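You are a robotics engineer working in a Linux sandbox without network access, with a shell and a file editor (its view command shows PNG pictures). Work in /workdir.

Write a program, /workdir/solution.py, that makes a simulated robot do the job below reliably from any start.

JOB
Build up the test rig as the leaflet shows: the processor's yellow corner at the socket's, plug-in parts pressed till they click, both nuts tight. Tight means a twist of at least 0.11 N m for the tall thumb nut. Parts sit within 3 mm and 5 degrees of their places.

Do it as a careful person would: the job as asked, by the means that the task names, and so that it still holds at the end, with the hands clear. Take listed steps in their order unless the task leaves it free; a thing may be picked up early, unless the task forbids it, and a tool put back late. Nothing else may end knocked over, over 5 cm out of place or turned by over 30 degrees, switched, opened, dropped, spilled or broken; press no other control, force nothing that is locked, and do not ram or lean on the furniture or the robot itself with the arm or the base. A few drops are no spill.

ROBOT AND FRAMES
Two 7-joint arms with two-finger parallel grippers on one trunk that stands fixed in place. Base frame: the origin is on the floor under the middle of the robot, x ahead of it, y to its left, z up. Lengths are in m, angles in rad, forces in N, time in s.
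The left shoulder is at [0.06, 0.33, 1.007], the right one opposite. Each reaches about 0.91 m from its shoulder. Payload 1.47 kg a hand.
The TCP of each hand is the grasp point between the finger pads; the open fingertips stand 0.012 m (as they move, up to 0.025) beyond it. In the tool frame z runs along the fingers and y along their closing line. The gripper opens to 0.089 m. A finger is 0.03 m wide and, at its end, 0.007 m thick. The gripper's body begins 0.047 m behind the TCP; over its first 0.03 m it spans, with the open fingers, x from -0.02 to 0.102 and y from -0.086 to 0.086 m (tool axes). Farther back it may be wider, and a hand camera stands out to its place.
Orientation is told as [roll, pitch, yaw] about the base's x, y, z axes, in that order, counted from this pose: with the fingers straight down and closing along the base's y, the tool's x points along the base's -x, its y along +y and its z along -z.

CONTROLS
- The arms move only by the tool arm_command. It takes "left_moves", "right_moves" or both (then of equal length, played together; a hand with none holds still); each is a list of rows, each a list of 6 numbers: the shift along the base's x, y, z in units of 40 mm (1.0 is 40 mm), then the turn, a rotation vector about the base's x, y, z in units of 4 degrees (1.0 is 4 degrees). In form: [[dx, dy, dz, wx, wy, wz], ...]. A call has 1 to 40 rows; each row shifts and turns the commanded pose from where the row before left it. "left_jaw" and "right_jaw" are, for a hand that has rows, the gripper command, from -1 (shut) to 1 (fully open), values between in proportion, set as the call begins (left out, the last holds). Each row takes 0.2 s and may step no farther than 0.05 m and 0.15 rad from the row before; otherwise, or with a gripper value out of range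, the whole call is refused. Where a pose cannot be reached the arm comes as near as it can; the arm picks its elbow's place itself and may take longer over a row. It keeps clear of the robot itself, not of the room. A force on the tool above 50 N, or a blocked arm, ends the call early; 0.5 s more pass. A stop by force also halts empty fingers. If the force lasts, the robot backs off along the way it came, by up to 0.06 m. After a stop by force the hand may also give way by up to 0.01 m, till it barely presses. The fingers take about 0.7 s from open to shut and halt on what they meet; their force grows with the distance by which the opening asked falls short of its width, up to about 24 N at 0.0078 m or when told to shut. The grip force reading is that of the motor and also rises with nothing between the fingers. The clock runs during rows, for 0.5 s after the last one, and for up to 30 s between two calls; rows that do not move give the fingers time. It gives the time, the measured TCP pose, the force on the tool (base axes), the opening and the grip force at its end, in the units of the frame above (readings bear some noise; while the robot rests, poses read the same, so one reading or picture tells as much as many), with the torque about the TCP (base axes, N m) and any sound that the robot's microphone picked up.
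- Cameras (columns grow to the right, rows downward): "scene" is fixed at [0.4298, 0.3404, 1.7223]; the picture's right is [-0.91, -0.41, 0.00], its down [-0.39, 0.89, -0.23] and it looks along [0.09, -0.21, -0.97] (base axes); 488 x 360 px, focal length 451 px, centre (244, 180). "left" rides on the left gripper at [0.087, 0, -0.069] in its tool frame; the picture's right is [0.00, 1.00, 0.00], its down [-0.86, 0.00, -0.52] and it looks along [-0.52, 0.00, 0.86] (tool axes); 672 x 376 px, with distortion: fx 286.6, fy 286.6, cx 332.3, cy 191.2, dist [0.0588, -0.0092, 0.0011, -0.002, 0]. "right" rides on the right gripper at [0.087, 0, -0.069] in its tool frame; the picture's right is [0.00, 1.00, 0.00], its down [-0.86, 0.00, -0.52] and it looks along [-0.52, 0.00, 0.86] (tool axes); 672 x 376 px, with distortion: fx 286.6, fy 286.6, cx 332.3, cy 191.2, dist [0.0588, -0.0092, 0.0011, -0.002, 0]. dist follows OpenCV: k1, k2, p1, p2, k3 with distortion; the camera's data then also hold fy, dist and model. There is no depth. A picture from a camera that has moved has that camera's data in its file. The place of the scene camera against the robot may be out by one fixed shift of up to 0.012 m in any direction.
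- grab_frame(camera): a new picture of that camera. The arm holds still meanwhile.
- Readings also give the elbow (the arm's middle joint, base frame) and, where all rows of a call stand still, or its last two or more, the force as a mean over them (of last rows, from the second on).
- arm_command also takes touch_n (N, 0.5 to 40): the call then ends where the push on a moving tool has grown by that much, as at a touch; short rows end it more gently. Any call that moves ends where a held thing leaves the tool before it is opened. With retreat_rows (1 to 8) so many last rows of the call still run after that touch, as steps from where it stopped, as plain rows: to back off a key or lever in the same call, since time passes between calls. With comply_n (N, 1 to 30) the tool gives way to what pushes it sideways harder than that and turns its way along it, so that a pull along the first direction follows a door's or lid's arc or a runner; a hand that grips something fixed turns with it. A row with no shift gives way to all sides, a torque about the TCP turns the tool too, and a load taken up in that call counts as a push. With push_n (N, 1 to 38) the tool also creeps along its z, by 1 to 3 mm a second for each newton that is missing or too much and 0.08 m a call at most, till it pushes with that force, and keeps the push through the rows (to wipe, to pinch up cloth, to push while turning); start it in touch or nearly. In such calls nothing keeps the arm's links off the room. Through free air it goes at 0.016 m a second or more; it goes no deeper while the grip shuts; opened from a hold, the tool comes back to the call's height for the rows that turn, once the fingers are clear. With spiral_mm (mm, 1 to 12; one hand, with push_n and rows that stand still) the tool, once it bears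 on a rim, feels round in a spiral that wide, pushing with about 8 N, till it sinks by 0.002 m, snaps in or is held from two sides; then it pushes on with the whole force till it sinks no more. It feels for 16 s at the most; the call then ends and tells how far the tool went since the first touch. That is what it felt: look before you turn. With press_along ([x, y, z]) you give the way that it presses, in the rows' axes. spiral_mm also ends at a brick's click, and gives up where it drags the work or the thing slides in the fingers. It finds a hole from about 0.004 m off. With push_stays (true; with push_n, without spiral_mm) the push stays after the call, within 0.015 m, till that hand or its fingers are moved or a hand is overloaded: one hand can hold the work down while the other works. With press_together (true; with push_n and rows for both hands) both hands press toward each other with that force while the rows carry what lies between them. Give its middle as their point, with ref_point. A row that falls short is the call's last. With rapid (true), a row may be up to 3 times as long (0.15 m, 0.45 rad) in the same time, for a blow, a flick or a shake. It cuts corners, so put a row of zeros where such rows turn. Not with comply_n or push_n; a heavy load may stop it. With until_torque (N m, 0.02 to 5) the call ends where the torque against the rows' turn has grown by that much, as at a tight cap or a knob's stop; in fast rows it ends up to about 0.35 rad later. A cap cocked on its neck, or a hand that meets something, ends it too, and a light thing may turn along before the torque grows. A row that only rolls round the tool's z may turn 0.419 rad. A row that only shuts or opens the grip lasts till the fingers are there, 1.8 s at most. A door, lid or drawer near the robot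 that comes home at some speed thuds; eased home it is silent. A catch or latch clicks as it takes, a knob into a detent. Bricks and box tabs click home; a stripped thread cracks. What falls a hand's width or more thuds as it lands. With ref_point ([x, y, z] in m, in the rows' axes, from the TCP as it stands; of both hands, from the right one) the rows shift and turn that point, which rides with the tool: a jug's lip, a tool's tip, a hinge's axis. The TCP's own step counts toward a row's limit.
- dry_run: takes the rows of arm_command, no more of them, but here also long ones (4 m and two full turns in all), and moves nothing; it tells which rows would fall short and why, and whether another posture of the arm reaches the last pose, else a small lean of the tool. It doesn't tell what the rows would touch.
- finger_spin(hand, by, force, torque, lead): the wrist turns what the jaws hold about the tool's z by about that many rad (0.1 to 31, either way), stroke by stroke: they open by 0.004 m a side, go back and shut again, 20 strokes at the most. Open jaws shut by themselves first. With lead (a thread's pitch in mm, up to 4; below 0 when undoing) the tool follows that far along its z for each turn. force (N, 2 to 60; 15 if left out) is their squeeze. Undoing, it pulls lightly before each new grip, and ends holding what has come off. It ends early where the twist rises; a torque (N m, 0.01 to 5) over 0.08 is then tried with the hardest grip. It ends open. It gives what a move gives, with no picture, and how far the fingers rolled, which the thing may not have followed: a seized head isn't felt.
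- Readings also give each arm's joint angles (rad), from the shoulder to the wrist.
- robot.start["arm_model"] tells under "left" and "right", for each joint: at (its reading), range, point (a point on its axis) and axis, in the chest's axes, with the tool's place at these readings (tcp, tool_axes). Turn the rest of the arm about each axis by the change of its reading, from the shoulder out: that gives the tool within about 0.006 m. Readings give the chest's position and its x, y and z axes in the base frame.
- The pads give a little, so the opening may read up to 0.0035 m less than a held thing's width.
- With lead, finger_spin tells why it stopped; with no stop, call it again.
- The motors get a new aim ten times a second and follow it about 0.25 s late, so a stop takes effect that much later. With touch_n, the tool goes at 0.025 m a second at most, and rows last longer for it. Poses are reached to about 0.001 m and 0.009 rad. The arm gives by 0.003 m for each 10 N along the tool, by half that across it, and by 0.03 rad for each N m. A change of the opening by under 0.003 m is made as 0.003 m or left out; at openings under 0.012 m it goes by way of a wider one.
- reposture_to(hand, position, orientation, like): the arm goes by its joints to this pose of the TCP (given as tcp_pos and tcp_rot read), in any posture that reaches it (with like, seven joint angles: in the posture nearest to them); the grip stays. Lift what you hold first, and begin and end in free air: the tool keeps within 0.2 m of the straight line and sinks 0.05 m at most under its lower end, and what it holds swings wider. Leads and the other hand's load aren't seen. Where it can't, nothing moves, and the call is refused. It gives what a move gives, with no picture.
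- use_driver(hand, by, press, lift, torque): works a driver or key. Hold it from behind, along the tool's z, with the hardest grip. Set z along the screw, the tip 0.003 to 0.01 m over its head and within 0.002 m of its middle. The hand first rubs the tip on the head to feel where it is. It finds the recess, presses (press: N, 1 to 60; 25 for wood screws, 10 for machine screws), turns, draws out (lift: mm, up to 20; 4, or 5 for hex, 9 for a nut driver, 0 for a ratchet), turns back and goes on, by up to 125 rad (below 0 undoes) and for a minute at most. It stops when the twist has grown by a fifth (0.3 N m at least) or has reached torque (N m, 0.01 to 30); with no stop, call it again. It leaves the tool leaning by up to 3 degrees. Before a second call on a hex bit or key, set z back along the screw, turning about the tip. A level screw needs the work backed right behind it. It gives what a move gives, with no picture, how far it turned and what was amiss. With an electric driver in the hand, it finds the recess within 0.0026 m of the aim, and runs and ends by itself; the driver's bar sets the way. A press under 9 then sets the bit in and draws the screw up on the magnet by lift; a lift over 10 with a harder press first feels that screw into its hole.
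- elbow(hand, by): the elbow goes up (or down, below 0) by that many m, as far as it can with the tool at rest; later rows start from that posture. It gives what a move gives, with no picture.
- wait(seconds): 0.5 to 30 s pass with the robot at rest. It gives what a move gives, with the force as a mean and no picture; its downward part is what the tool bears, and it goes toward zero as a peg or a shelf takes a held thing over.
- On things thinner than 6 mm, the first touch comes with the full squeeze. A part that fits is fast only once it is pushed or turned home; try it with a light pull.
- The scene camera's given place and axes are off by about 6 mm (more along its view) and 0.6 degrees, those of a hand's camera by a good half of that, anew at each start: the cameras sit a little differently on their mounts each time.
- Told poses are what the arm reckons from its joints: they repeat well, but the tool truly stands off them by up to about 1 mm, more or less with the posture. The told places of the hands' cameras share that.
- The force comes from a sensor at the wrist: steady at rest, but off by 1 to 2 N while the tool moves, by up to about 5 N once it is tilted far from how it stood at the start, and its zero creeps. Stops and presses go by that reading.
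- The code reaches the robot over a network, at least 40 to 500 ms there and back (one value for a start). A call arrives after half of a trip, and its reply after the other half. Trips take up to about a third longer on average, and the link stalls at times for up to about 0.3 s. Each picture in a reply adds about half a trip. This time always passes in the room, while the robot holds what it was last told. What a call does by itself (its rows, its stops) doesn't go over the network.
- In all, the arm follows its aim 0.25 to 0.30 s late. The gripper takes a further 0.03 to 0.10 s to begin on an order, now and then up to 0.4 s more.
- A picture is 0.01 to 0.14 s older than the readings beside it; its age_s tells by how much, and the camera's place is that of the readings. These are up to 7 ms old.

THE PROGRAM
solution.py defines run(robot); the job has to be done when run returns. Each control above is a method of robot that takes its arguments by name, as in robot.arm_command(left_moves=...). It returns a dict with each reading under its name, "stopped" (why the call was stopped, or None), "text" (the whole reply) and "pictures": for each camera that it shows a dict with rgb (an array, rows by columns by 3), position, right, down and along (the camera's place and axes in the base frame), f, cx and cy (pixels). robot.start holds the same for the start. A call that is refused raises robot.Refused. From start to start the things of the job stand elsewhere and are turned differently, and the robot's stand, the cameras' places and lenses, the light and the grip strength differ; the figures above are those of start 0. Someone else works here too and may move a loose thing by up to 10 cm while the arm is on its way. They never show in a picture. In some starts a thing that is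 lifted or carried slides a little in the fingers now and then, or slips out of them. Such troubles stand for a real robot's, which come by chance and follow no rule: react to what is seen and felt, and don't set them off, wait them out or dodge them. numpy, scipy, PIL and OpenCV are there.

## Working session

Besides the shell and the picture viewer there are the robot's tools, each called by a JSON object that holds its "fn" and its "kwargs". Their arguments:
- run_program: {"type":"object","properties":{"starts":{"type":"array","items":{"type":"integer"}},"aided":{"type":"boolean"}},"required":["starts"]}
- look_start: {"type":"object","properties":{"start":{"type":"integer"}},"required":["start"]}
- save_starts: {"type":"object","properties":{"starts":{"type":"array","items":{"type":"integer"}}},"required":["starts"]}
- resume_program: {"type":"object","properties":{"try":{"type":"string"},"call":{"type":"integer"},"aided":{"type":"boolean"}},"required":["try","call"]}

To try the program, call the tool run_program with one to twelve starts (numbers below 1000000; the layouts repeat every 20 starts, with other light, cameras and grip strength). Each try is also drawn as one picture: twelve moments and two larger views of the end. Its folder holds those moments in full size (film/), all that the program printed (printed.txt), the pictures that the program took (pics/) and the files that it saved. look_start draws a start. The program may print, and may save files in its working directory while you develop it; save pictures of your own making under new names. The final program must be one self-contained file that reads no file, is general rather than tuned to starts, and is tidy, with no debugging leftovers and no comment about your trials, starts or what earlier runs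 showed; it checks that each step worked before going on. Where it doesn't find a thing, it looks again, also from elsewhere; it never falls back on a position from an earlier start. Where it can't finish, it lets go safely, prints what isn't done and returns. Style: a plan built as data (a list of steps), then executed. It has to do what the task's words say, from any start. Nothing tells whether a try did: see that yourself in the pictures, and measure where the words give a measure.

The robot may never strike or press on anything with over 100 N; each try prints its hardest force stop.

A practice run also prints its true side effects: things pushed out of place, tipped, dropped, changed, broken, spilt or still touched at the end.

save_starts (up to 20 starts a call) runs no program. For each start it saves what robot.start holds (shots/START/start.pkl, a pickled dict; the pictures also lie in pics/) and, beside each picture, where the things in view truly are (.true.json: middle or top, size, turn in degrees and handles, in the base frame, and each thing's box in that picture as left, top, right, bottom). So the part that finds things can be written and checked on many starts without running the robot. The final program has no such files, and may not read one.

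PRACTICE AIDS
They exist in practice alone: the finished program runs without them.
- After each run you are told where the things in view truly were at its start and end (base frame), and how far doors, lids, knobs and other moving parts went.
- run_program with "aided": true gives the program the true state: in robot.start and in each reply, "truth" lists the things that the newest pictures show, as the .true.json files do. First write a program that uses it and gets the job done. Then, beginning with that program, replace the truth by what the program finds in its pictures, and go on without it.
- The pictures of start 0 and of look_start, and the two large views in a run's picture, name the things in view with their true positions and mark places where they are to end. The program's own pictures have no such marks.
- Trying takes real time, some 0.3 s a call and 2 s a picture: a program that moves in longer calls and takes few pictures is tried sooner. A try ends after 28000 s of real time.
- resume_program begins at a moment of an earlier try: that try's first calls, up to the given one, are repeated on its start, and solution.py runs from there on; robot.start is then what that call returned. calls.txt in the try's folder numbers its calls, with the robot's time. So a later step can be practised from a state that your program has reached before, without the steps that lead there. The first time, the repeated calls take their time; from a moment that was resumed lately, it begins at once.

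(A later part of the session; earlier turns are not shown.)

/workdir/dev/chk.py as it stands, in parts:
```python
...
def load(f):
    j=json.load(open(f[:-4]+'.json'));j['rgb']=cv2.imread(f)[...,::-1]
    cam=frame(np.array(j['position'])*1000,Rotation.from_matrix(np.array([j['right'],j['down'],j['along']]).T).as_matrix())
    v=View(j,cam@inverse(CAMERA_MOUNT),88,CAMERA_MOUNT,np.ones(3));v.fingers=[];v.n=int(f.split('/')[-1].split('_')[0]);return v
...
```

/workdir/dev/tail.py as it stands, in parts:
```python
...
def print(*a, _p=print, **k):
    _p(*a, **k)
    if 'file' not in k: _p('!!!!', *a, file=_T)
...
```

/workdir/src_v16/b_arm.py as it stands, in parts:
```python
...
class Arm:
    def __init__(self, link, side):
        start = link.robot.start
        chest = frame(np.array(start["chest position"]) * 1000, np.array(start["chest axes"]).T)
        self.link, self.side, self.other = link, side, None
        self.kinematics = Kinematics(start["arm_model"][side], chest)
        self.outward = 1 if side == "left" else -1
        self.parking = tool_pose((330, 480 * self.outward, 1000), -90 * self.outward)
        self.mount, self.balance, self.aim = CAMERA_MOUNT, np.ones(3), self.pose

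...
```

View /workdir/runs/036_start64/film.png

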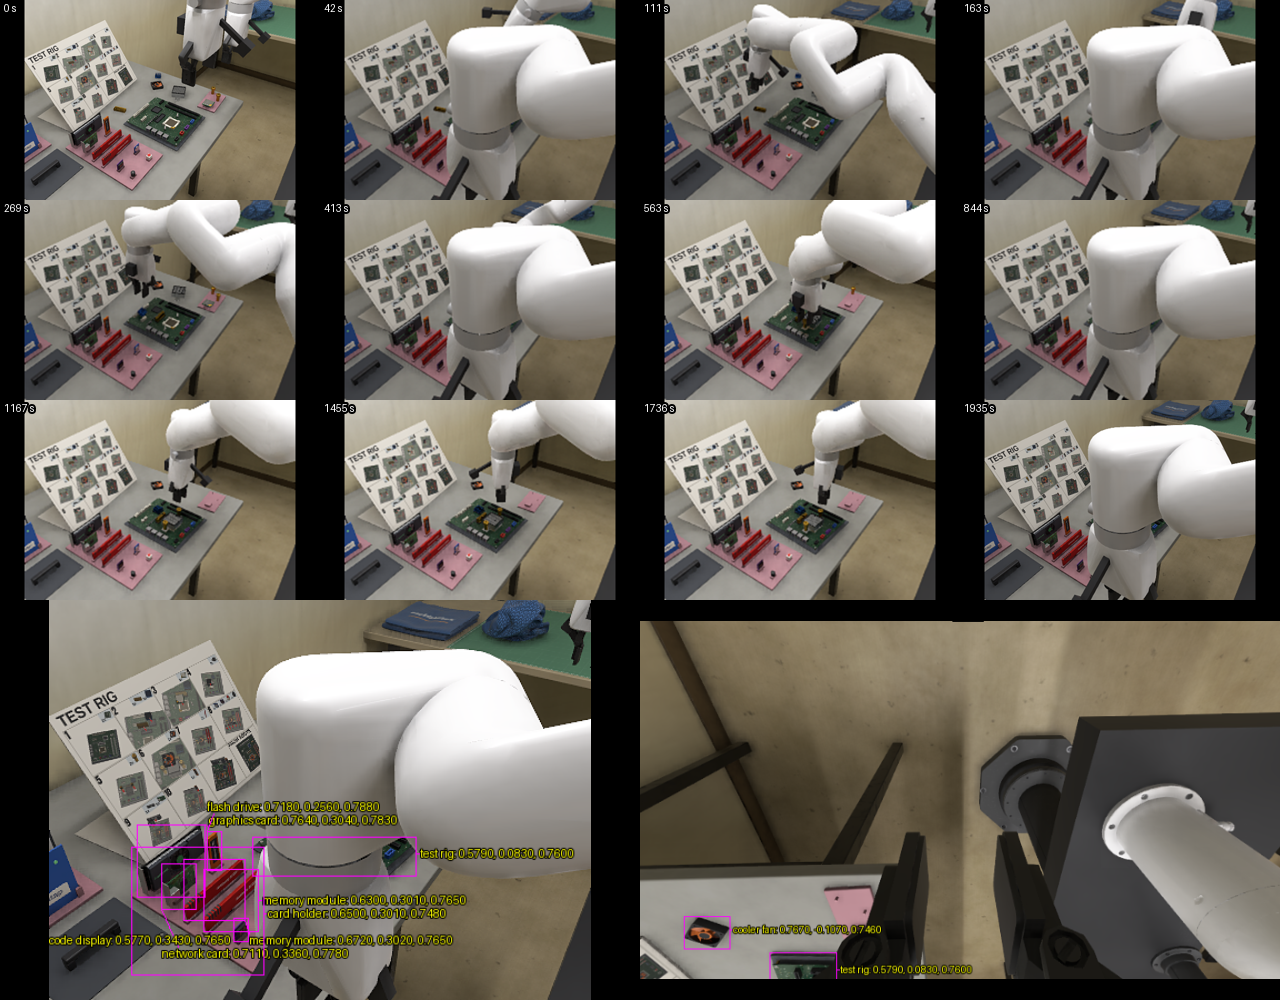

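View /workdir/runs/036_start66/film.png

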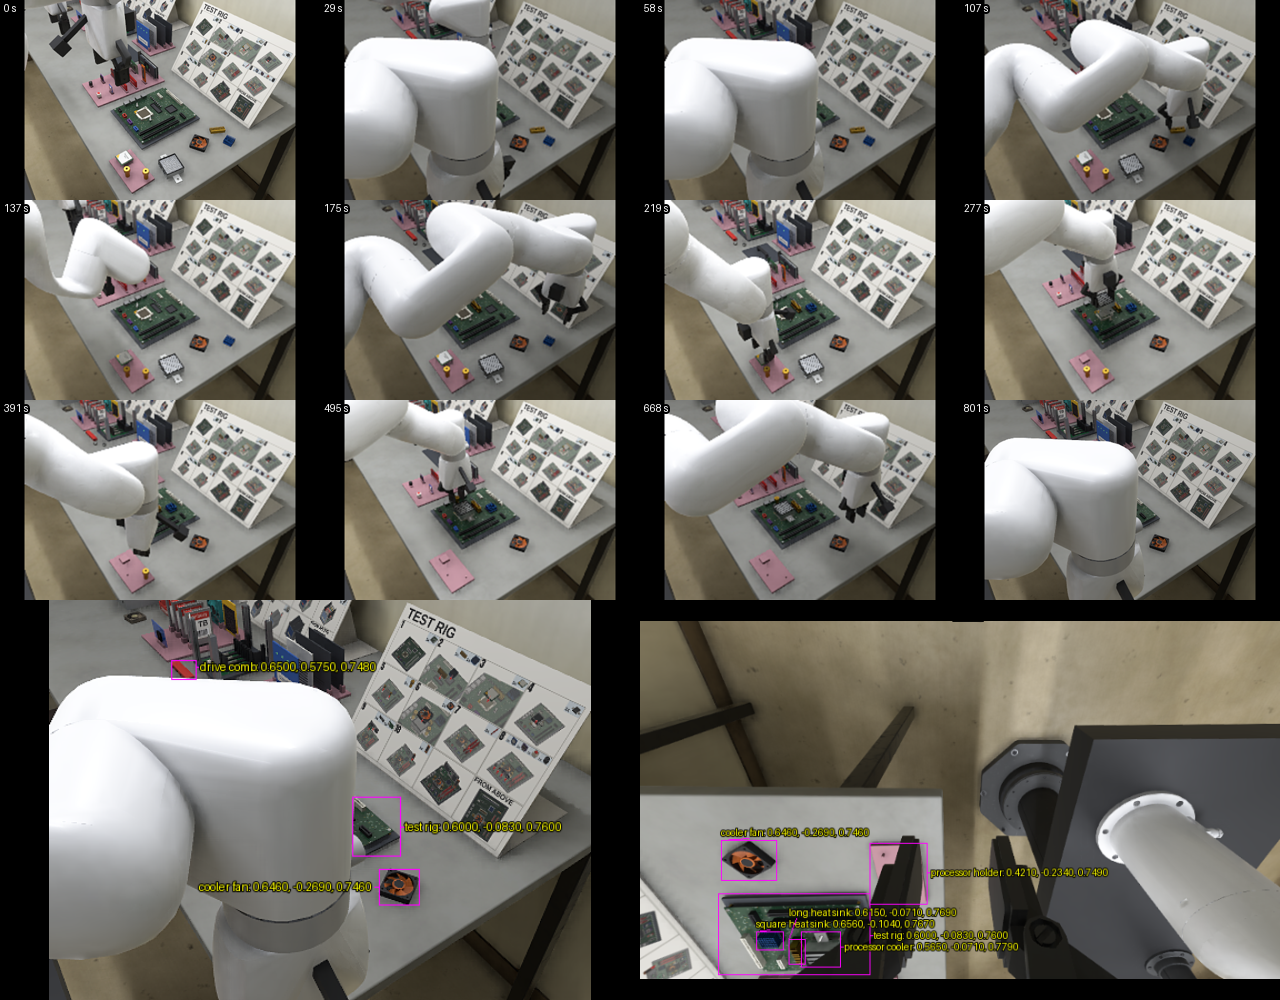

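```bash
cd /workdir; sed -n 228,275p runs/036_start64/calls.txt | tr '\n' ';'; echo; sed -n 140,185p runs/036_start66/calls.txt | tr '\n' ';'; echo; ls runs/036_start64/pics | grep png | sed -n 95,125p | tr '\n' ' '; echo;  ls runs/036_start66/pics | grep png | sed -n 45,75p | tr '\n' ' '
```

```text
228 659.5 s reposture_to;229 659.6 s grab_frame;230 664.6 s reposture_to;231 667.2 s reposture_to;232 669.0 s arm_command;233 669.2 s grab_frame;234 672.2 s arm_command;235 672.4 s grab_frame;236 673.7 s arm_command;237 673.9 s grab_frame;238 675.3 s arm_command;239 676.6 s arm_command;240 678.3 s arm_command;241 680.0 s arm_command;242 683.9 s reposture_to;243 684.0 s grab_frame;244 687.8 s arm_command;245 687.9 s grab_frame;246 691.6 s arm_command;247 691.7 s grab_frame;248 694.4 s arm_command;249 695.5 s arm_command;250 696.6 s arm_command;251 697.6 s arm_command;252 698.7 s arm_command;253 699.9 s arm_command;254 705.4 s arm_command;255 734.7 s finger_spin;256 736.9 s finger_spin;257 737.9 s arm_command;258 739.4 s arm_command;259 741.6 s reposture_to;260 744.9 s reposture_to;261 745.0 s grab_frame;262 747.7 s reposture_to;263 747.9 s grab_frame;264 750.6 s reposture_to;265 750.8 s grab_frame;266 757.0 s reposture_to;267 757.1 s grab_frame;268 789.9 s reposture_to;269 791.0 s arm_command;270 791.1 s grab_frame;271 793.5 s arm_command;272 793.6 s grab_frame;273 795.5 s arm_command;274 795.7 s grab_frame;275 797.8 s arm_command;
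140 262.7 s arm_command;141 262.8 s grab_frame;142 264.5 s arm_command;143 266.0 s arm_command;144 267.4 s arm_command;145 269.2 s arm_command;146 273.3 s reposture_to;147 273.4 s grab_frame;148 276.8 s arm_command;149 276.9 s grab_frame;150 279.6 s arm_command;151 279.6 s grab_frame;152 281.7 s arm_command;153 285.2 s arm_command;154 286.4 s arm_command;155 288.0 s arm_command;156 288.1 s grab_frame;157 290.2 s arm_command;158 293.3 s reposture_to;159 294.6 s arm_command;160 294.6 s grab_frame;161 298.6 s reposture_to;162 299.6 s arm_command;163 299.7 s grab_frame;164 302.8 s arm_command;165 302.9 s grab_frame;166 304.2 s arm_command;167 304.3 s grab_frame;168 305.8 s arm_command;169 307.0 s arm_command;170 308.6 s arm_command;171 310.1 s arm_command;172 310.9 s arm_command;173 311.8 s reposture_to;174 311.9 s grab_frame;175 314.5 s reposture_to;176 314.6 s grab_frame;177 317.2 s reposture_to;178 317.3 s grab_frame;179 319.9 s reposture_to;180 320.0 s grab_frame;181 348.3 s reposture_to;182 348.3 s grab_frame;183 351.0 s reposture_to;184 351.1 s grab_frame;185 353.7 s reposture_to;
361_left.png 363_left.png 366_right.png 368_right.png 372_left.png 374_left.png 376_left.png 378_left.png 382_left.png 384_left.png 386_left.png 395_left.png 397_left.png 400_right.png 402_right.png 406_left.png 408_left.png 410_left.png 412_left.png 415_left.png 417_left.png 419_left.png 430_left.png 432_left.png 435_right.png 437_right.png 440_left.png 442_left.png 444_left.png 447_left.png 451_right.png 
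165_right.png 167_right.png 173_right.png 176_right.png 178_right.png 183_right.png 188_right.png 191_right.png 193_right.png 195_right.png 203_right.png 205_right.png 207_right.png 209_right.png 212_right.png 214_right.png 216_right.png 218_right.png 222_right.png 224_right.png 226_right.png 234_right.png 236_right.png 239_right.png 256_right.png 259_right.png 261_right.png 264_right.png 266_right.png 268_right.png 270_right.png 
```

```bash
cd /workdir; cat src/i_bench.py
```

```text
# ---------------------------------------------------------------- what is where

FIRST_LOOKS = ((500, 50), (350, 50), (650, 50), (500, 250))  # where the rig is looked for
GRID = np.array([(x, y, 0) for x in range(-150, 151, 10) for y in range(-140, 141, 10)], float)


def outlook(arm, place):
    """A pose from which the arm's camera looks down on a place on the table."""
    way = np.r_[place, TABLE_Z] - arm.kinematics.shoulder
    for nearer in (0, 0.1, 0.2, 0.3):
        for lean in (31, 15, 0, -15):
            tool = tool_pose((0, 0, 0), 180 + np.arctan2(way[1], way[0]) / DEG / 2, lean)
            camera = tool @ CAMERA_MOUNT
            tool = shifted(tool, np.r_[place - nearer * way[:2], TABLE_Z] - 400 * camera[:3, 2] - camera[:3, 3])
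            if arm.reaches(tool):
                return tool
    raise Trouble("a place on the table cannot be looked at")


def levelled(thing):
    """The pose in which a thing would lie flat on the table."""
    up = thing.pose[2, :3]
    axis = np.round(up / np.abs(up).max() / 1.999)
    pose = thing.pose @ frame(axes=rotation(np.cross(axis, up)))
    return on_table(thing.shape, shifted(pose, thing.middle - apply(pose, thing.shape.middle)))


def calibrate(arm, rig, views, with_fingers):
    """Finds how a camera sits on its hand, from views of the rig and, once that is roughly known, of its fingers."""
    reaches = (3, 2) if with_fingers else (16, 8, 4, 2)
    on_rig, on_fingers = [], []
    for view in views:
        view.pose, whole_hand = view.tool @ arm.mount, view.fingers
        on_rig.append(fit([rig], [view], [], (6, 6, 6, 1, 1, 2), rig.pose, reaches))
        view.fingers = whole_hand[2:]
        on_fingers.append(fit(whole_hand[:2], [view], [rig], (2, 2, 2, 0.3, 0.3, 0.3), view.tool, (5, 3, 2)))
        view.fingers = whole_hand
    if min(seen.quality for seen in on_rig) < 0.5:
        raise Trouble("the rig is not where it was seen")

    def misfit(seen, motion, about):
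        weights = np.linalg.cholesky(seen.information + 1e-6 * np.eye(6)).T
        return weights @ (untwist(inverse(about) @ motion @ about) - seen.change)

    def residuals(unknown):
        mount, (x, y, z, yaw), slack = arm.mount @ twist(unknown[:6]), unknown[6:10], unknown[10:].reshape(-1, 6)
        rig_motion = rig.pose @ at(x, y, z, yaw) @ inverse(rig.pose)
        terms = [unknown[:6] / (5, 5, 5, 0.01, 0.01, 0.01), [z / 0.5], *slack / (0.15, 0.15, 0.15, 1e-3, 1e-3, 1e-3)]
        for view, rig_seen, fingers_seen, error in zip(views, on_rig, on_fingers, slack):
            terms.append(misfit(rig_seen, view.pose @ inverse(view.tool @ twist(error) @ mount) @ rig_motion, rig.pose))
            if with_fingers:
                terms.append(np.arcsinh(0.3 * misfit(fingers_seen, view.pose @ inverse(view.tool @ mount), view.tool)))
        return np.concatenate(terms)

    unknown = least_squares(residuals, np.zeros(10 + 6 * len(views)), x_scale="jac").x
    arm.mount = arm.mount @ twist(unknown[:6])
    rig.pose = rig.pose @ at(*unknown[6:8], 0, unknown[9])


class Bench:
    """Both arms, and the things on the table as they were last seen."""

    def __init__(self, robot):
        self.link = Link(robot)
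        left, right = self.arms = [Arm(self.link, side) for side in ("left", "right")]
        left.other, right.other = right, left
        self.rig, *pads = [Thing(name, shape, at(z=TABLE_Z), lost=True)
                           for name, shape in (("rig", RIG), ("tray", TRAY), ("holder", HOLDER))]
        self.stores, self.parts = {pad.name: pad for pad in pads}, {}
        for step in PLAN:
            store = self.stores.get(step.store)
            pose = store.pose @ step.stored if store else on_table(step.shape, step.stored)
            self.parts[step.name] = Thing(step.name, step.shape, pose, store, lost=not store)
        self.things = [self.rig, *pads, *self.parts.values()]
        self.easel = self.table_corner = None
        self.overviews = []

    def base_of(self, thing):
        return self.base_of(thing.on) if isinstance(thing.on, Thing) else thing

    def group(self, base):
        return [thing for thing in self.things if self.base_of(thing) is base and (thing is base or not thing.lost)]

    def besides(self, *things):
        return [thing for thing in self.things if thing not in things and not (thing.lost or self.base_of(thing).lost)]

    def held_by(self, arm):
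        return [thing for thing in self.things if thing.on is arm]

    # ------------------------------------------------------------ getting about

    def rise(self, arm, extra=0.0):
        goal = overhead(arm, raised(arm.pose, extra), moved(self.in_hand(arm), at(z=extra)))
        if goal[2, 3] - arm.pose[2, 3] > 8:
            try:
                arm.move(goal)
            except Shortfall:
                arm.move(shifted(goal, 60 * unit((450, 200 * arm.outward, goal[2, 3]) - goal[:3, 3])))

    def in_hand(self, arm):
        """What an arm holds, with its pose brought up to date."""
        held = self.held_by(arm)
        for thing in held:
            thing.pose = arm.pose @ thing.in_tool
        return held

    def park(self, arm):
        if length(gap(arm.pose, arm.parking)[0]) > 30:
            self.rise(arm)
            arm.swing_to(arm.parking)

    def travel(self, arm, goal):
        """Goes to a high pose, over everything, with the other arm out of the way."""
        self.park(arm.other)
        self.rise(arm)
        sag = arm.sag(goal)
        if sag > 8 and arm.reaches(raised(goal, sag)):
            self.rise(arm, sag)
            arm.swing_to(raised(goal, sag))
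            arm.move(goal)
        else:
            arm.swing_to(goal)

    def look(self, arm):
        self.in_hand(arm)
        return arm.look()

    # ------------------------------------------------------------ finding things

    def overview(self, arm, places):
        views = []
        for place in places:
            self.travel(arm, outlook(arm, np.array(place, float)))
            if arm.opening > 30 and not self.held_by(arm):
                arm.grip(20)
            views.append(self.look(arm))
        return views

    def survey(self):
        x, y = self.rig.middle[:2]
        self.overviews = [view for arm in self.arms
                          for view in self.overview(arm, [(x + ahead, y + 130 * arm.outward) for ahead in (-110, 110)])]

    def look_round(self, arm, place, yaws=(90, 180, 270, 0)):
        """Close views of a place on the table from several sides."""
        views, inward = [], unit(np.array([450, 150 * arm.outward]) - place)
        for yaw in yaws:
            for nearer in (0, 40, 80, 120):
                pose = carried(tool_pose((*(place + nearer * inward), TABLE_Z), yaw))
                if arm.reaches(pose) and clearance(pose, 20, [self.easel]) > 0:
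                    self.travel(arm, pose)
                    if arm.opening > 45:
                        arm.grip(20)
                    views.append(self.look(arm))
                    break
        return views

    def nearest_arm(self, place):
        return min(self.arms, key=lambda arm: length(place - arm.kinematics.shoulder[:2]))

    def find(self, base, views, within=np.inf):
        """Searches views for a thing that lies on the table, with all that it bears."""
        group, others = self.group(base), self.besides(*self.group(base))
        origin = at(*base.middle[:2], TABLE_Z)
        allowed = np.linalg.norm(CELLS - base.middle[:2], axis=2) < within
        score, found = search(moved(group, inverse(origin)), views, others, allowed)
        if score > 0.15 and base.lost or score > 0.3 and length(gap(origin, found)[0]) > 8:
            for thing in group:
                thing.pose = found @ inverse(origin) @ thing.pose
            base.lost = False
        return not base.lost

    def find_again(self, base):
        """Looks round the place where a thing was, then over the whole table."""
        place = base.middle[:2]
        if place.any() and self.find(base, self.overview(self.nearest_arm(place), [place - (80, 0), place + (40, 0)]), 180):
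            return True
        self.survey()
        return self.find(base, self.overviews)

    def take_stock(self):
        """Looks over the table for things that have been moved."""
        self.survey()
        for thing in self.besides():
            if thing.on is None and not thing.stray:
                self.find(thing, self.overviews, 130)

    def locator(self, part, place, homes):
        """Looks round a place, with the other arm too if the nearer one gets few views."""
        arm = self.nearest_arm(place)
        views = self.look_round(arm, place)
        if len(views) < 3:
            views += self.look_round(arm.other, place)
        return Locator(part.shape, views, self.besides(part), self.table_corner, homes) if len(views) > 1 else None

    def locate(self, part, homes):
        """Finds a part wherever and however it lies: near its last place, else farther and farther off."""
        last = part.middle[:2]
        tiles = [self.rig.middle[:2] + (x, y) for x in (-130, 80) for y in (-200, 0, 200, 380)]
        for place in (last, *sorted(tiles, key=lambda tile: length(tile - last))):
            if not (locator := self.locator(part, place, homes)):
                continue
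            seen = locator.find(shifted(part.pose, (*(place - last), 0)))
            middle = apply(seen.pose, part.shape.middle)[:2]
            if seen.quality > 0.42 and length(middle - place) > 30:
                locator = self.locator(part, middle, homes) or locator
                seen = max(locator.refine(seen.pose), locator.find(seen.pose))
            if seen.quality > 0.5:
                part.pose = max(seen.pose, on_table(part.shape, seen.pose), key=lambda pose: pose[2, 3])
                part.views, part.lost, part.stray = locator.views, False, True
                return
        raise Impasse("it cannot be found")

    def get_bearings(self):
        """Finds the rig, calibrates both cameras over it and finds everything else."""
        left = self.arms[0]
        for place in FIRST_LOOKS:
            view, = self.overview(left, [place])
            left.even_out(view, GRID + (*place, TABLE_Z), 80)
            if self.find(self.rig, [view]):
                break
        else:
            raise Trouble("the rig cannot be found")
        border = GRID[(np.abs(GRID) > (130, 115, 1)).any(1)]
        for arm in self.arms:
            view, = self.overview(arm, [self.rig.middle[:2]])
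            arm.even_out(view, apply(self.rig.pose, border), 55)
            views = []
            for yaw, opening in ((90, FULL_OPENING), (180, 60), (-90, 30)):
                poses = [tool_pose(apply(self.rig.pose, (-back, 0, 145)), yaw) for back in (0, 40, 80)]
                for pose in [pose for pose in poses if arm.reaches(pose)][:1]:
                    self.travel(arm, pose)
                    arm.grip(opening)
                    views.append(self.look(arm))
            for with_fingers in (False, True):
                calibrate(arm, self.rig, views, with_fingers)
        self.survey()
        behind = np.linalg.norm(CELLS - self.rig.middle[:2] - (250, 0), axis=2) < 120
        (_, foot), = sightings([Thing("leaflet", LEAFLET_FOOT, at())], self.overviews, range(-8, 9, 2), 1, behind)
        self.easel = Thing("easel", EASEL, foot)
        self.table_corner = self.rig.middle[:2] - (225, 310)
        for thing in self.things:
            if thing.lost:
                self.find(thing, self.overviews)

    def track(self, base, view, wide=False):
        """Refines the pose of a thing that lies on the table, with all that it bears."""
        group = self.group(base)
        Fit(levelled(base) @ inverse(base.pose), *[None] * 4).move(group)
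        large = len(group) > 1 or base is self.rig
        spread = (4, 4, 0.7, 0.15, 0.15, 2) if large else (4, 4, 0.3, 0.01, 0.01, 5)
        seen = fit(group, [view], self.besides(*group), spread, reaches=(12, 5, 2) if wide else (5, 2))
        if seen.quality < 0.3:
            base.lost = True
            raise Trouble(f"the {base.name} is not where it was")
        seen.move(group)

    def room(self):
        """How far the bare table reaches round each cell."""
        seen, covered = mosaic(self.overviews, 0)
        bare = np.uint8(covered & (np.abs(sharpened(seen)) < (0.06, 0.08, 0.08)).all(-1))
        for thing in (*self.besides(), self.easel):
            corners = (thing.vertices[:, :2] - AREA[0]) / CELL
            cv2.fillConvexPoly(bare, cv2.convexHull(np.int32(corners[:, ::-1])), 0)
        return cv2.distanceTransform(np.pad(bare, 1), cv2.DIST_L2, 5)[1:-1, 1:-1] * CELL
```

```bash
cd /workdir; ls runs/036_start64/pics | grep png | sed -n 58,95p | tr '\n' ' '; cat > /tmp/sheet.py <<'E'
import sys,cv2,numpy as np,glob
run=sys.argv[1]; ims=[]
for n in sys.argv[2:]:
    f=glob.glob(f'/workdir/runs/{run}/pics/{int(n):03d}_*.png')[0]; im=cv2.imread(f); cv2.putText(im,n,(5,20),0,0.7,(0,255,255),2); ims.append(im)
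while len(ims)%2: ims.append(ims[0]*0)
cv2.imwrite('/workdir/v/o.png',np.vstack([np.hstack(ims[i:i+2]) for i in range(0,len(ims),2)]))
E
```

```text
213_right.png 215_right.png 221_right.png 225_right.png 229_left.png 231_left.png 233_left.png 240_left.png 242_left.png 244_left.png 261_left.png 264_left.png 266_left.png 270_right.png 273_right.png 275_right.png 281_right.png 283_right.png 285_right.png 300_left.png 302_left.png 304_left.png 306_left.png 310_left.png 312_left.png 314_left.png 325_left.png 327_left.png 330_right.png 332_right.png 336_left.png 338_left.png 340_left.png 342_left.png 346_left.png 348_left.png 350_left.png 361_left.png 
```

```bash
cd /workdir; cat > dev/sheet.py <<'E'
# usage: sheet.py RUN call call ... (calls of grab_frame) -> v/o.png
import sys,cv2,numpy as np,glob,json
run=sys.argv[1]; ims=[]
calls=[int(l.split()[0]) for l in open(f'/workdir/runs/{run}/calls.txt') if 'grab_frame' in l]
F=sorted(glob.glob(f'/workdir/runs/{run}/pics/*.png'),key=lambda f:int(f.split('/')[-1].split('_')[0]))
F=[f for f in F if not f.split('/')[-1].startswith('000')]
print(len(calls),len(F))
for n in sys.argv[2:]:
    f=F[calls.index(int(n))]; im=cv2.imread(f); cv2.putText(im,n,(5,20),0,0.7,(0,255,255),2); ims.append(im)
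    print(n,f.split('/')[-1],np.round(json.load(open(f[:-3]+'json')).get('position'),3))
while len(ims)%2: ims.append(ims[0]*0)
cv2.imwrite('/workdir/v/o.png',np.vstack([np.hstack(ims[i:i+2]) for i in range(0,len(ims),2)]))
E
python dev/sheet.py 036_start64 237 243 245 247 261 263
```

```text
204 204
237 275_right.png [ 0.534 -0.276  0.88 ]
243 281_right.png [0.561 0.132 0.968]
245 283_right.png [0.56  0.132 0.922]
247 285_right.png [0.56  0.132 0.906]
261 300_left.png [ 0.562 -0.042  0.946]
263 302_left.png [0.65  0.045 0.945]
```

View /workdir/v/o.png

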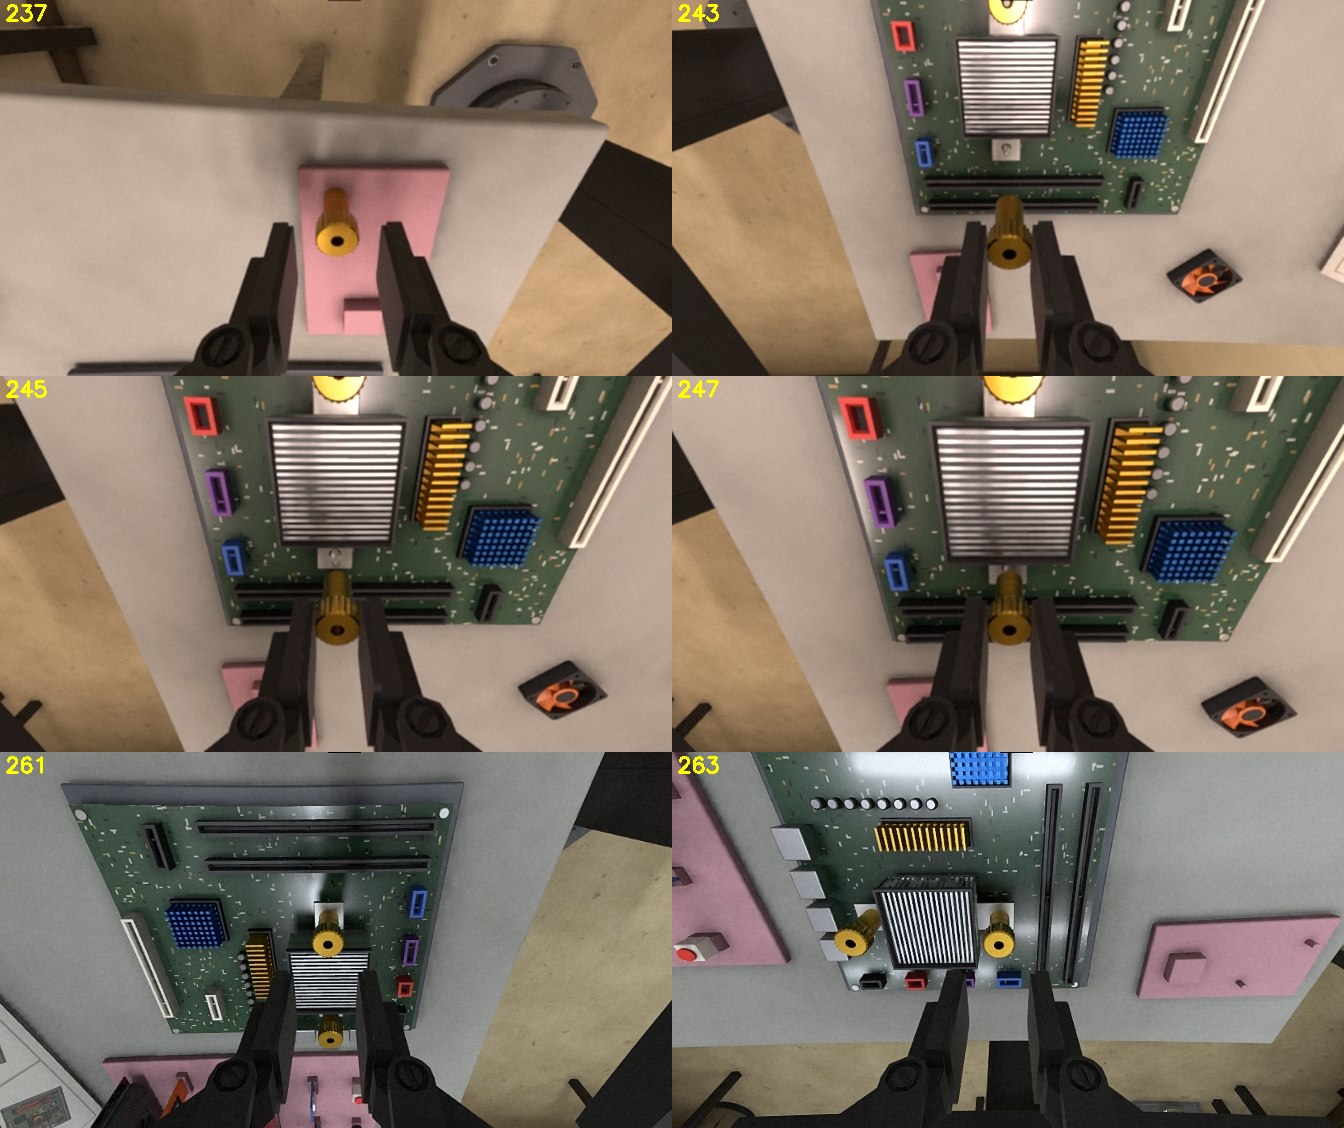

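```bash
cd /workdir; cat > solution.py <<'E'
import numpy as np
def run(robot):
    s = robot.start
    print(s["text"])
    h = min(("left", "right"), key=lambda h: s[h + "_tcp_pos"][2])
    def yaw():
        return [(t["yaw"], t["centre"]) for t in robot.grab_frame(camera=h).get("truth", []) if "tall" in t["name"] or "rig" in t["name"]]
    print(yaw())
    for k in range(4):
        r = robot.finger_spin(hand=h, by=11, force=15, torque=0.15, lead=0.7)
        print(r["stopped"], "|", [l for l in r["text"].split("\n") if "roll" in l or "heard" in l or "strokes" in l], yaw(), r[h + "_tcp_pos"], r[h + "_tcp_rot"], r[h + "_joint angles"], r["time"])
        if r["stopped"] and "torque asked" in r["stopped"]: break
E
```

```text
(no output)
```

{"fn": "resume_program", "kwargs": {"try": "036_start64", "call": 255, "aided": true}}

```text
start 64: the program ran to its end; ended at 725 s after 9 calls; force stops 0; side effects: rig smalls is still touched; picture: runs/037_start64/film.png
truly, at the start (base frame, m): test rig middle [0.597, 0.076, 0.76], turned -89.0 degrees; test processor middle [0.505, -0.103, 0.76], turned -87.0 degrees; processor cooler middle [0.653, -0.112, 0.752], turned 114.0 degrees; memory module middle [0.63, 0.301, 0.765], turned -179.0 degrees; memory module middle [0.672, 0.302, 0.765], turned -179.0 degrees; graphics card middle [0.764, 0.304, 0.783], turned -89.0 degrees; network card middle [0.711, 0.336, 0.778], turned -89.0 degrees; flash drive middle [0.718, 0.256, 0.788], turned -89.0 degrees; round beeper middle [0.529, 0.342, 0.758], turned -89.0 degrees; start module middle [0.531, 0.262, 0.759], turned -89.0 degrees; code display middle [0.577, 0.343, 0.765], turned -89.0 degrees; clock module middle [0.579, 0.263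, 0.765], turned -89.0 degrees; square heat sink middle [0.811, -0.179, 0.747], turned -59.0 degrees; long heat sink middle [0.784, 0.124, 0.746], turned -164.0 degrees; tall thumb nut middle [0.488, -0.155, 0.764], turned 93.0 degrees; tall thumb nut middle [0.528, -0.19, 0.764], turned 93.0 degrees
truly, at the end (base frame, m): test rig middle [0.597, 0.076, 0.76], turned -89.0 degrees; test processor middle [0.561, 0.087, 0.765], turned -89.0 degrees; processor cooler middle [0.561, 0.088, 0.779], turned 91.0 degrees; memory module middle [0.63, 0.301, 0.765], turned -179.0 degrees; memory module middle [0.672, 0.302, 0.765], turned -179.0 degrees; graphics card middle [0.764, 0.304, 0.783], turned -89.0 degrees; network card middle [0.711, 0.336, 0.778], turned -89.0 degrees; flash drive middle [0.718, 0.256, 0.788], turned -89.0 degrees; round beeper middle [0.529, 0.342, 0.758], turned -89.0 degrees; start module middle [0.531, 0.262, 0.759], turned -89.0 degrees; code display middle [0.577, 0.343, 0.765], turned -89.0 degrees; clock module middle [0.579, 0.263, 0.765], turned -89.0 degrees; square heat sink middle [0.652, 0.054, 0.768], turned -91.0 degrees; long heat sink middle [0.612, 0.088, 0.769], turned -89.0 degrees; tall thumb nut middle [0.56, 0.129, 0.787], turned -73.0 degrees; tall thumb nut middle [0.551, -0.055, 0.748], turned -50.0 degrees
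time: 714.9
left_tcp_pos: [0.3301, 0.4801, 1.0002]
left_tcp_rot: [0.004, 0.0, -1.569]
left_force: [0.0, -0.2, -0.2]
left_mean force: [-0.14, -0.16, -0.12]
left_wrist_torque: [0.04, -0.01, 0.01]
left_width: 0.0259
left_grasp_force: 0.1
left_joint angles: [-0.503, -0.581, -0.005, 2.471, 0.0, 1.25, 1.066]
left_elbow: [-0.0432, 0.274, 1.2811]
right_tcp_pos: [0.5525, -0.0839, 0.7719]
right_tcp_rot: [0.009, -0.009, -3.007]
right_force: [0.2, 0.1, 0.6]
right_mean force: [0.6, 0.3, 2.21]
right_wrist_torque: [0.03, -0.01, 0.01]
right_width: 0.0
right_grasp_force: 20.5
right_joint angles: [0.45, 0.545, 0.016, 1.894, -0.019, 0.716, 0.346]
right_elbow: [0.237, -0.244, 1.2308]
chest position: [-0.0, 0.0, 1.0069]
chest axes: [[1.0, 0.0, 0.0], [0.0, 1.0, 0.0], [0.0, 0.0, 1.0]]
fingers rolled: 0.0
strokes: 0
stopped: the jaws are shut, and hold nothing
[(-89.0, [0.597, 0.076, 0.76]), (-73.0, [0.56, 0.129, 0.787]), (-50.0, [0.551, -0.055, 0.748])]
the jaws are shut, and hold nothing | ['fingers rolled: 0.0', 'strokes: 0'] [(-89.0, [0.597, 0.076, 0.76]), (-73.0, [0.56, 0.129, 0.787]), (-50.0, [0.551, -0.055, 0.748])] [0.5526, -0.0839, 0.7719] [0.009, -0.009, -3.007] [0.45, 0.545, 0.016, 1.894, -0.019, 0.716, 0.346] 717.3
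the jaws are shut, and hold nothing | ['fingers rolled: 0.0', 'strokes: 0'] [(-89.0, [0.597, 0.076, 0.76]), (-73.0, [0.56, 0.129, 0.787]), (-50.0, [0.551, -0.055, 0.748])] [0.5526, -0.0839, 0.7719] [0.009, -0.009, -3.007] [0.45, 0.545, 0.016, 1.894, -0.019, 0.716, 0.346] 719.7
the jaws are shut, and hold nothing | ['fingers rolled: 0.0', 'strokes: 0'] [(-89.0, [0.597, 0.076, 0.76]), (-73.0, [0.56, 0.129, 0.787]), (-50.0, [0.551, -0.055, 0.748])] [0.5526, -0.0839, 0.7719] [0.009, -0.009, -3.007] [0.45, 0.545, 0.016, 1.894, -0.019, 0.716, 0.346] 722.1
the jaws are shut, and hold nothing | ['fingers rolled: 0.0', 'strokes: 0'] [(-89.0, [0.597, 0.076, 0.76]), (-73.0, [0.56, 0.129, 0.787]), (-50.0, [0.551, -0.055, 0.748])] [0.5526, -0.0839, 0.7719] [0.009, -0.009, -3.007] [0.45, 0.545, 0.016, 1.894, -0.019, 0.716, 0.346] 724.5
```

```bash
cd /workdir; grep -h " fing " runs/0*/trace.txt | sed 's/.*strokes: [0-9]*//' | sort | uniq -c; grep -H " fing " runs/0*/trace.txt | grep stopped | grep -v "torque asked" | cut -c1-330 | head -20; sed -n 205,227p runs/036_start64/calls.txt | tr '\n' ';'
```

```text
    193 
      1  | stopped: the grip shut on nothing
    116  | stopped: the twist at the wrist rose to the torque asked for
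runs/017_start26/trace.txt:187 384s fing r {'by': 31, 'force': 15, 'torque': 0.15, 'lead': 0.7} [563.6 -30.9 823.6] F [0.6 0.5 0.7] w 0.0 fingers rolled: 1.92 | strokes: 2 | stopped: the grip shut on nothing
205 463.9 s arm_command;206 468.0 s reposture_to;207 468.1 s grab_frame;208 471.8 s arm_command;209 472.0 s grab_frame;210 474.4 s arm_command;211 474.5 s grab_frame;212 476.4 s arm_command;213 478.6 s arm_command;214 517.0 s finger_spin;215 518.0 s arm_command;216 563.4 s finger_spin;217 564.4 s arm_command;218 602.9 s finger_spin;219 604.0 s arm_command;220 637.7 s finger_spin;221 648.6 s finger_spin;222 649.5 s arm_command;223 651.0 s arm_command;224 651.1 s grab_frame;225 652.9 s arm_command;226 656.0 s reposture_to;227 656.2 s grab_frame;
```

```bash
cd /workdir; python dev/sheet.py 036_start64 261 263 265 267 270 274; ls runs/036_start64/film
```

```text
204 204
261 300_left.png [ 0.562 -0.042  0.946]
263 302_left.png [0.65  0.045 0.945]
265 304_left.png [0.562 0.132 0.946]
267 306_left.png [0.476 0.045 0.945]
270 310_left.png [0.588 0.129 0.945]
274 314_left.png [0.589 0.129 0.906]
00_0s.png
01_42s.png
02_111s.png
03_163s.png
04_269s.png
05_413s.png
06_563s.png
07_844s.png
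08_1167s.png
09_1455s.png
10_1736s.png
11_1935s.png
```

View /workdir/v/o.png

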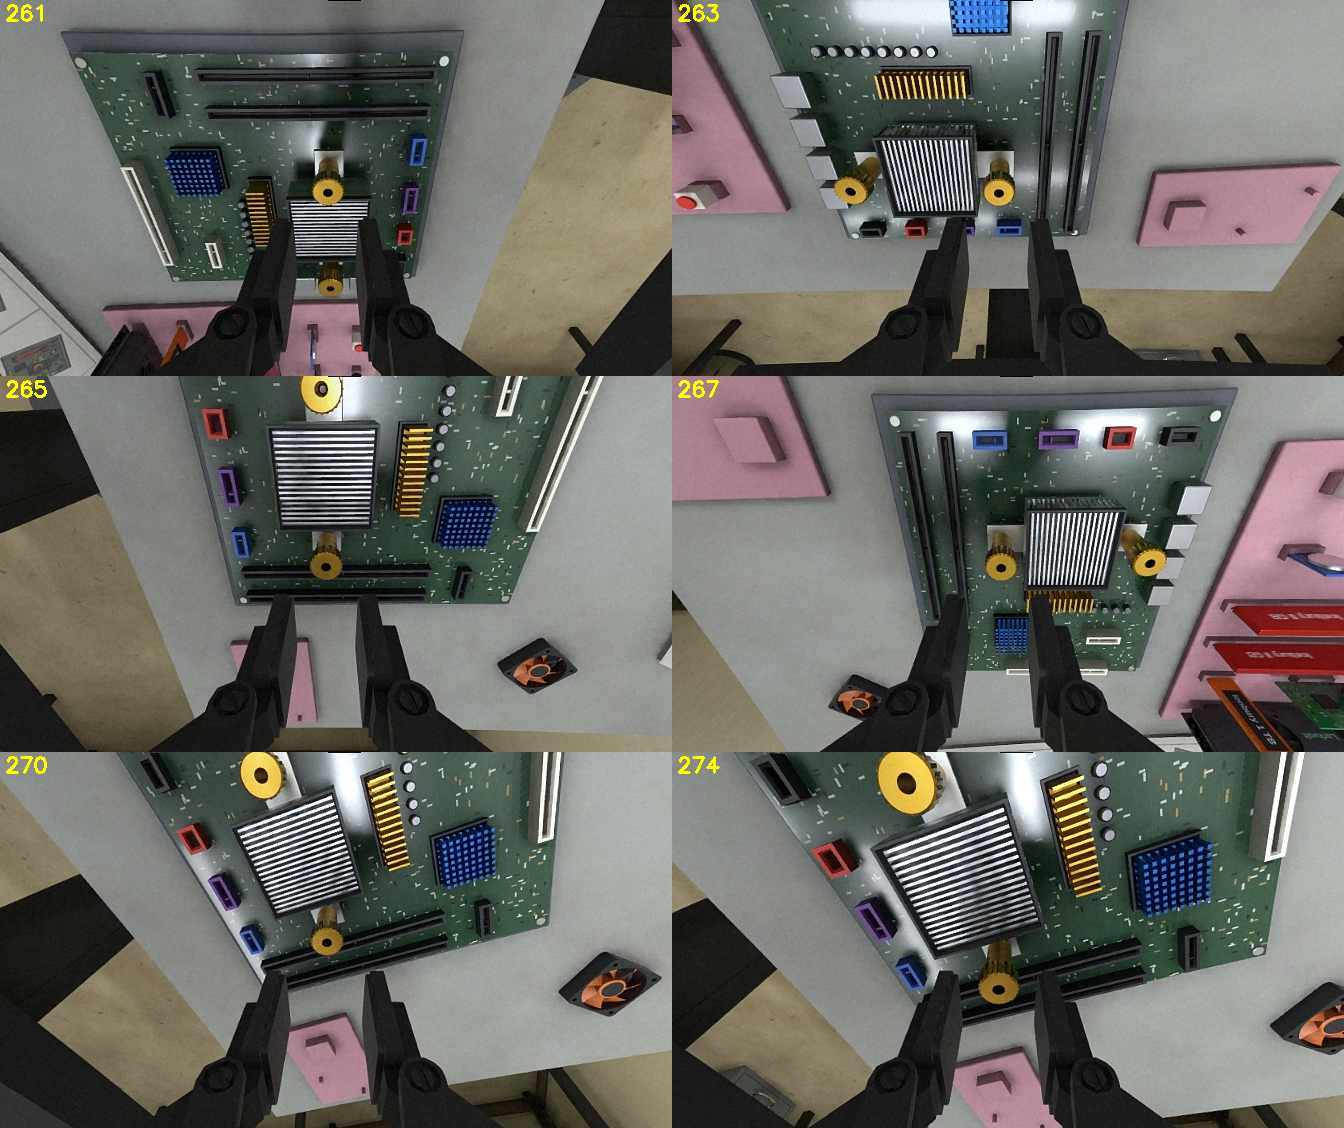

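```bash
cd /workdir; grep -n -B12 -A3 "grip shut on nothing" runs/017_start26/trace.txt | cut -c1-220; echo; grep -H "left the tool" runs/0*/trace.txt | wc -l; grep -c . /dev/null; grep -H "slipped" runs/0*/printed.txt | sed 's/.*txt://' | sort | uniq -c | sort -rn; grep -H "cannot be found" runs/0*/printed.txt | cut -c1-120
```

```text
302-179 354s repo r  [564.3 -29.  899.3] F [0.3 0.9 0.7] w 18.0 
303-180 pic right
304-     fit#78 track rig q0.82 n2258 [-0.38  0.42 -0.31  0.01  0.16  0.08] 0.5s
305-181 358s arm_ r {'touch_n': 5} [564.7 -28.8 853. ] F [ 0.2  0.2 -0.1] w 18.0 
306-182 pic right
307-     fit#79 track rig q0.80 n2089 [ 0.04 -0.33 -0.17  0.13  0.02 -0.04] 0.4s
308-183 361s arm_ r {'touch_n': 5} [564.8 -29.2 838.3] F [0.4 0.6 0.2] w 18.0 
309-184 pic right
310-     fit#80 track rig q0.81 n2027 [ 0.14 -0.13 -0.17  0.17  0.13 -0.  ] 0.3s
311-185 362s arm_ r {'touch_n': 3.0} [564.8 -29.9 832.3] F [0.  0.4 0.5] w 18.0 
312-186 364s arm_ r {'touch_n': 2.5} [564.5 -28.7 826.1] F [-0.1  0.5  0.4] w 18.0 stopped in row 6 (right hand): the force on the tool changed by as much as was asked; the commanded pose now lies on the row's line, as f
313-   * touch 6.17 [-0.1  0.5  0.4]
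314:187 384s fing r {'by': 31, 'force': 15, 'torque': 0.15, 'lead': 0.7} [563.6 -30.9 823.6] F [0.6 0.5 0.7] w 0.0 fingers rolled: 1.92 | strokes: 2 | stopped: the grip shut on nothing
315-   * pressed 3.67
316-188 385s arm_ r {'right_jaw': -0.42} [563.6 -30.9 823.6] F [0.3 0.5 0.8] w 26.0 
317-189 387s arm_ r  [563.4 -30.5 869.4] F [-0.1  0.4  0.9] w 26.0 

29
0
      9 second thumb nut: it slipped out of the fingers
      4 graphics card: it slipped out of the fingers
      4 flash drive: it slipped out of the fingers
      3 fan: it slipped out of the fingers
      3 cooler: it slipped out of the fingers
      2 processor: it slipped out of the fingers
      2 network card: it slipped out of the fingers
      2 first thumb nut: it slipped out of the fingers
      2 clock module: it slipped out of the fingers
      2 beeper: it slipped out of the fingers
      1 start module: it slipped out of the fingers
      1 square heat sink: it slipped out of the fingers
      1 long heat sink: it slipped out of the fingers
runs/008_start0/printed.txt:cooler: the cooler cannot be found
runs/008_start0/printed.txt:cooler: the cooler cannot be found
runs/008_start0/printed.txt:cooler: the cooler cannot be found
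runs/008_start0/printed.txt:cooler: the cooler cannot be found
runs/008_start0/printed.txt:cooler: the cooler cannot be found
runs/008_start0/printed.txt:cooler: the cooler cannot be found
runs/008_start0/printed.txt:cooler: the cooler cannot be found
runs/008_start0/printed.txt:cooler: the cooler cannot be found
runs/008_start0/printed.txt:clock module: the rig cannot be found
runs/008_start0/printed.txt:clock module: the rig cannot be found
runs/008_start0/printed.txt:clock module: the rig cannot be found
runs/008_start0/printed.txt:clock module: the rig cannot be found
runs/008_start0/printed.txt:clock module: the rig cannot be found
runs/008_start0/printed.txt:code display: the rig cannot be found
runs/008_start0/printed.txt:code display: the rig cannot be found
runs/008_start0/printed.txt:code display: the rig cannot be found
runs/008_start0/printed.txt:code display: the rig cannot be found
runs/008_start0/printed.txt:code display: the rig cannot be found
runs/008_start0/printed.txt:code display: the rig cannot be found
runs/008_start0/printed.txt:code display: the rig cannot be found
runs/008_start0/printed.txt:code display: the rig cannot be found
runs/008_start0/printed.txt:start module: the rig cannot be found
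runs/008_start0/printed.txt:start module: the rig cannot be found
runs/008_start0/printed.txt:start module: the rig cannot be found
runs/008_start0/printed.txt:start module: the rig cannot be found
runs/008_start0/printed.txt:start module: the rig cannot be found
runs/008_start0/printed.txt:start module: the rig cannot be found
runs/008_start0/printed.txt:start module: the rig cannot be found
runs/008_start0/printed.txt:beeper: the rig cannot be found
runs/008_start0/printed.txt:beeper: the rig cannot be found
runs/008_start0/printed.txt:beeper: the rig cannot be found
runs/008_start0/printed.txt:beeper: the rig cannot be found
runs/008_start0/printed.txt:beeper: the rig cannot be found
runs/008_start0/printed.txt:beeper: the rig cannot be found
runs/008_start0/printed.txt:beeper: the rig cannot be found
runs/008_start0/printed.txt:beeper: the rig cannot be found
runs/008_start0/printed.txt:graphics card: the rig cannot be found
runs/008_start0/printed.txt:graphics card: the rig cannot be found
runs/008_start0/printed.txt:graphics card: the rig cannot be found
runs/008_start0/printed.txt:graphics card: the rig cannot be found
runs/008_start0/printed.txt:graphics card: the rig cannot be found
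runs/008_start0/printed.txt:graphics card: the rig cannot be found
runs/008_start0/printed.txt:graphics card: the rig cannot be found
runs/008_start0/printed.txt:graphics card: the rig cannot be found
runs/008_start0/printed.txt:network card: the rig cannot be found
runs/008_start0/printed.txt:network card: the rig cannot be found
runs/008_start0/printed.txt:network card: the rig cannot be found
runs/008_start0/printed.txt:network card: the rig cannot be found
runs/008_start0/printed.txt:network card: the rig cannot be found
runs/008_start0/printed.txt:network card: the rig cannot be found
runs/008_start0/printed.txt:network card: the rig cannot be found
runs/008_start0/printed.txt:network card: the rig cannot be found
runs/008_start0/printed.txt:flash drive: the rig cannot be found
runs/008_start0/printed.txt:flash drive: the rig cannot be found
runs/008_start0/printed.txt:flash drive: the rig cannot be found
runs/008_start0/printed.txt:flash drive: the rig cannot be found
runs/008_start0/printed.txt:flash drive: the rig cannot be found
runs/008_start0/printed.txt:flash drive: the rig cannot be found
runs/008_start0/printed.txt:flash drive: the rig cannot be found
runs/008_start0/printed.txt:flash drive: the rig cannot be found
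runs/008_start11/printed.txt:cooler: the cooler cannot be found
runs/008_start11/printed.txt:cooler: the cooler cannot be found
runs/008_start11/printed.txt:cooler: the cooler cannot be found
runs/008_start11/printed.txt:cooler: the cooler cannot be found
runs/008_start11/printed.txt:cooler: the cooler cannot be found
runs/008_start5/printed.txt:code display: the holder cannot be found
runs/008_start5/printed.txt:code display: the holder cannot be found
runs/008_start5/printed.txt:code display: the holder cannot be found
runs/008_start5/printed.txt:code display: the holder cannot be found
runs/008_start5/printed.txt:code display: the holder cannot be found
runs/008_start5/printed.txt:code display: the holder cannot be found
runs/008_start5/printed.txt:code display: the holder cannot be found
runs/008_start5/printed.txt:start module: the holder cannot be found
runs/008_start5/printed.txt:start module: the holder cannot be found
runs/008_start5/printed.txt:start module: the holder cannot be found
runs/008_start5/printed.txt:start module: the holder cannot be found
runs/008_start5/printed.txt:start module: the holder cannot be found
runs/008_start5/printed.txt:start module: the holder cannot be found
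runs/008_start5/printed.txt:start module: the holder cannot be found
runs/008_start5/printed.txt:start module: the holder cannot be found
runs/008_start5/printed.txt:beeper: the holder cannot be found
runs/008_start5/printed.txt:beeper: the holder cannot be found
runs/008_start5/printed.txt:beeper: the holder cannot be found
runs/008_start5/printed.txt:beeper: the holder cannot be found
runs/008_start5/printed.txt:beeper: the holder cannot be found
runs/008_start5/printed.txt:beeper: the holder cannot be found
runs/008_start5/printed.txt:beeper: the holder cannot be found
runs/008_start5/printed.txt:beeper: the holder cannot be found
runs/008_start5/printed.txt:graphics card: the holder cannot be found
runs/008_start5/printed.txt:graphics card: the holder cannot be found
runs/008_start5/printed.txt:graphics card: the holder cannot be found
runs/008_start5/printed.txt:graphics card: the holder cannot be found
runs/008_start5/printed.txt:graphics card: the holder cannot be found
runs/008_start5/printed.txt:graphics card: the holder cannot be found
runs/008_start5/printed.txt:graphics card: the holder cannot be found
runs/008_start5/printed.txt:graphics card: the holder cannot be found
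runs/008_start5/printed.txt:network card: the holder cannot be found
runs/008_start5/printed.txt:network card: the holder cannot be found
runs/008_start5/printed.txt:network card: the holder cannot be found
runs/008_start5/printed.txt:network card: the holder cannot be found
runs/008_start5/printed.txt:network card: the holder cannot be found
runs/008_start5/printed.txt:network card: the holder cannot be found
runs/008_start5/printed.txt:network card: the holder cannot be found
runs/008_start5/printed.txt:network card: the holder cannot be found
runs/008_start5/printed.txt:flash drive: the holder cannot be found
runs/008_start5/printed.txt:flash drive: the holder cannot be found
runs/008_start5/printed.txt:flash drive: the holder cannot be found
runs/008_start5/printed.txt:flash drive: the holder cannot be found
runs/008_start5/printed.txt:flash drive: the holder cannot be found
runs/008_start5/printed.txt:flash drive: the holder cannot be found
runs/008_start5/printed.txt:flash drive: the holder cannot be found
runs/008_start5/printed.txt:flash drive: the holder cannot be found
runs/022_start44/printed.txt:Stopped at the graphics card: it cannot be found. Not done: graphics card, network card, fl
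runs/026_start25/printed.txt:FAILED graphics card it cannot be found
runs/026_start27/printed.txt:FAILED start module it cannot be found
runs/026_start31/printed.txt:FAILED beeper it cannot be found
runs/036_start66/printed.txt:Stopped at the second thumb nut: it cannot be found. Not done: second thumb nut, fan, first
```

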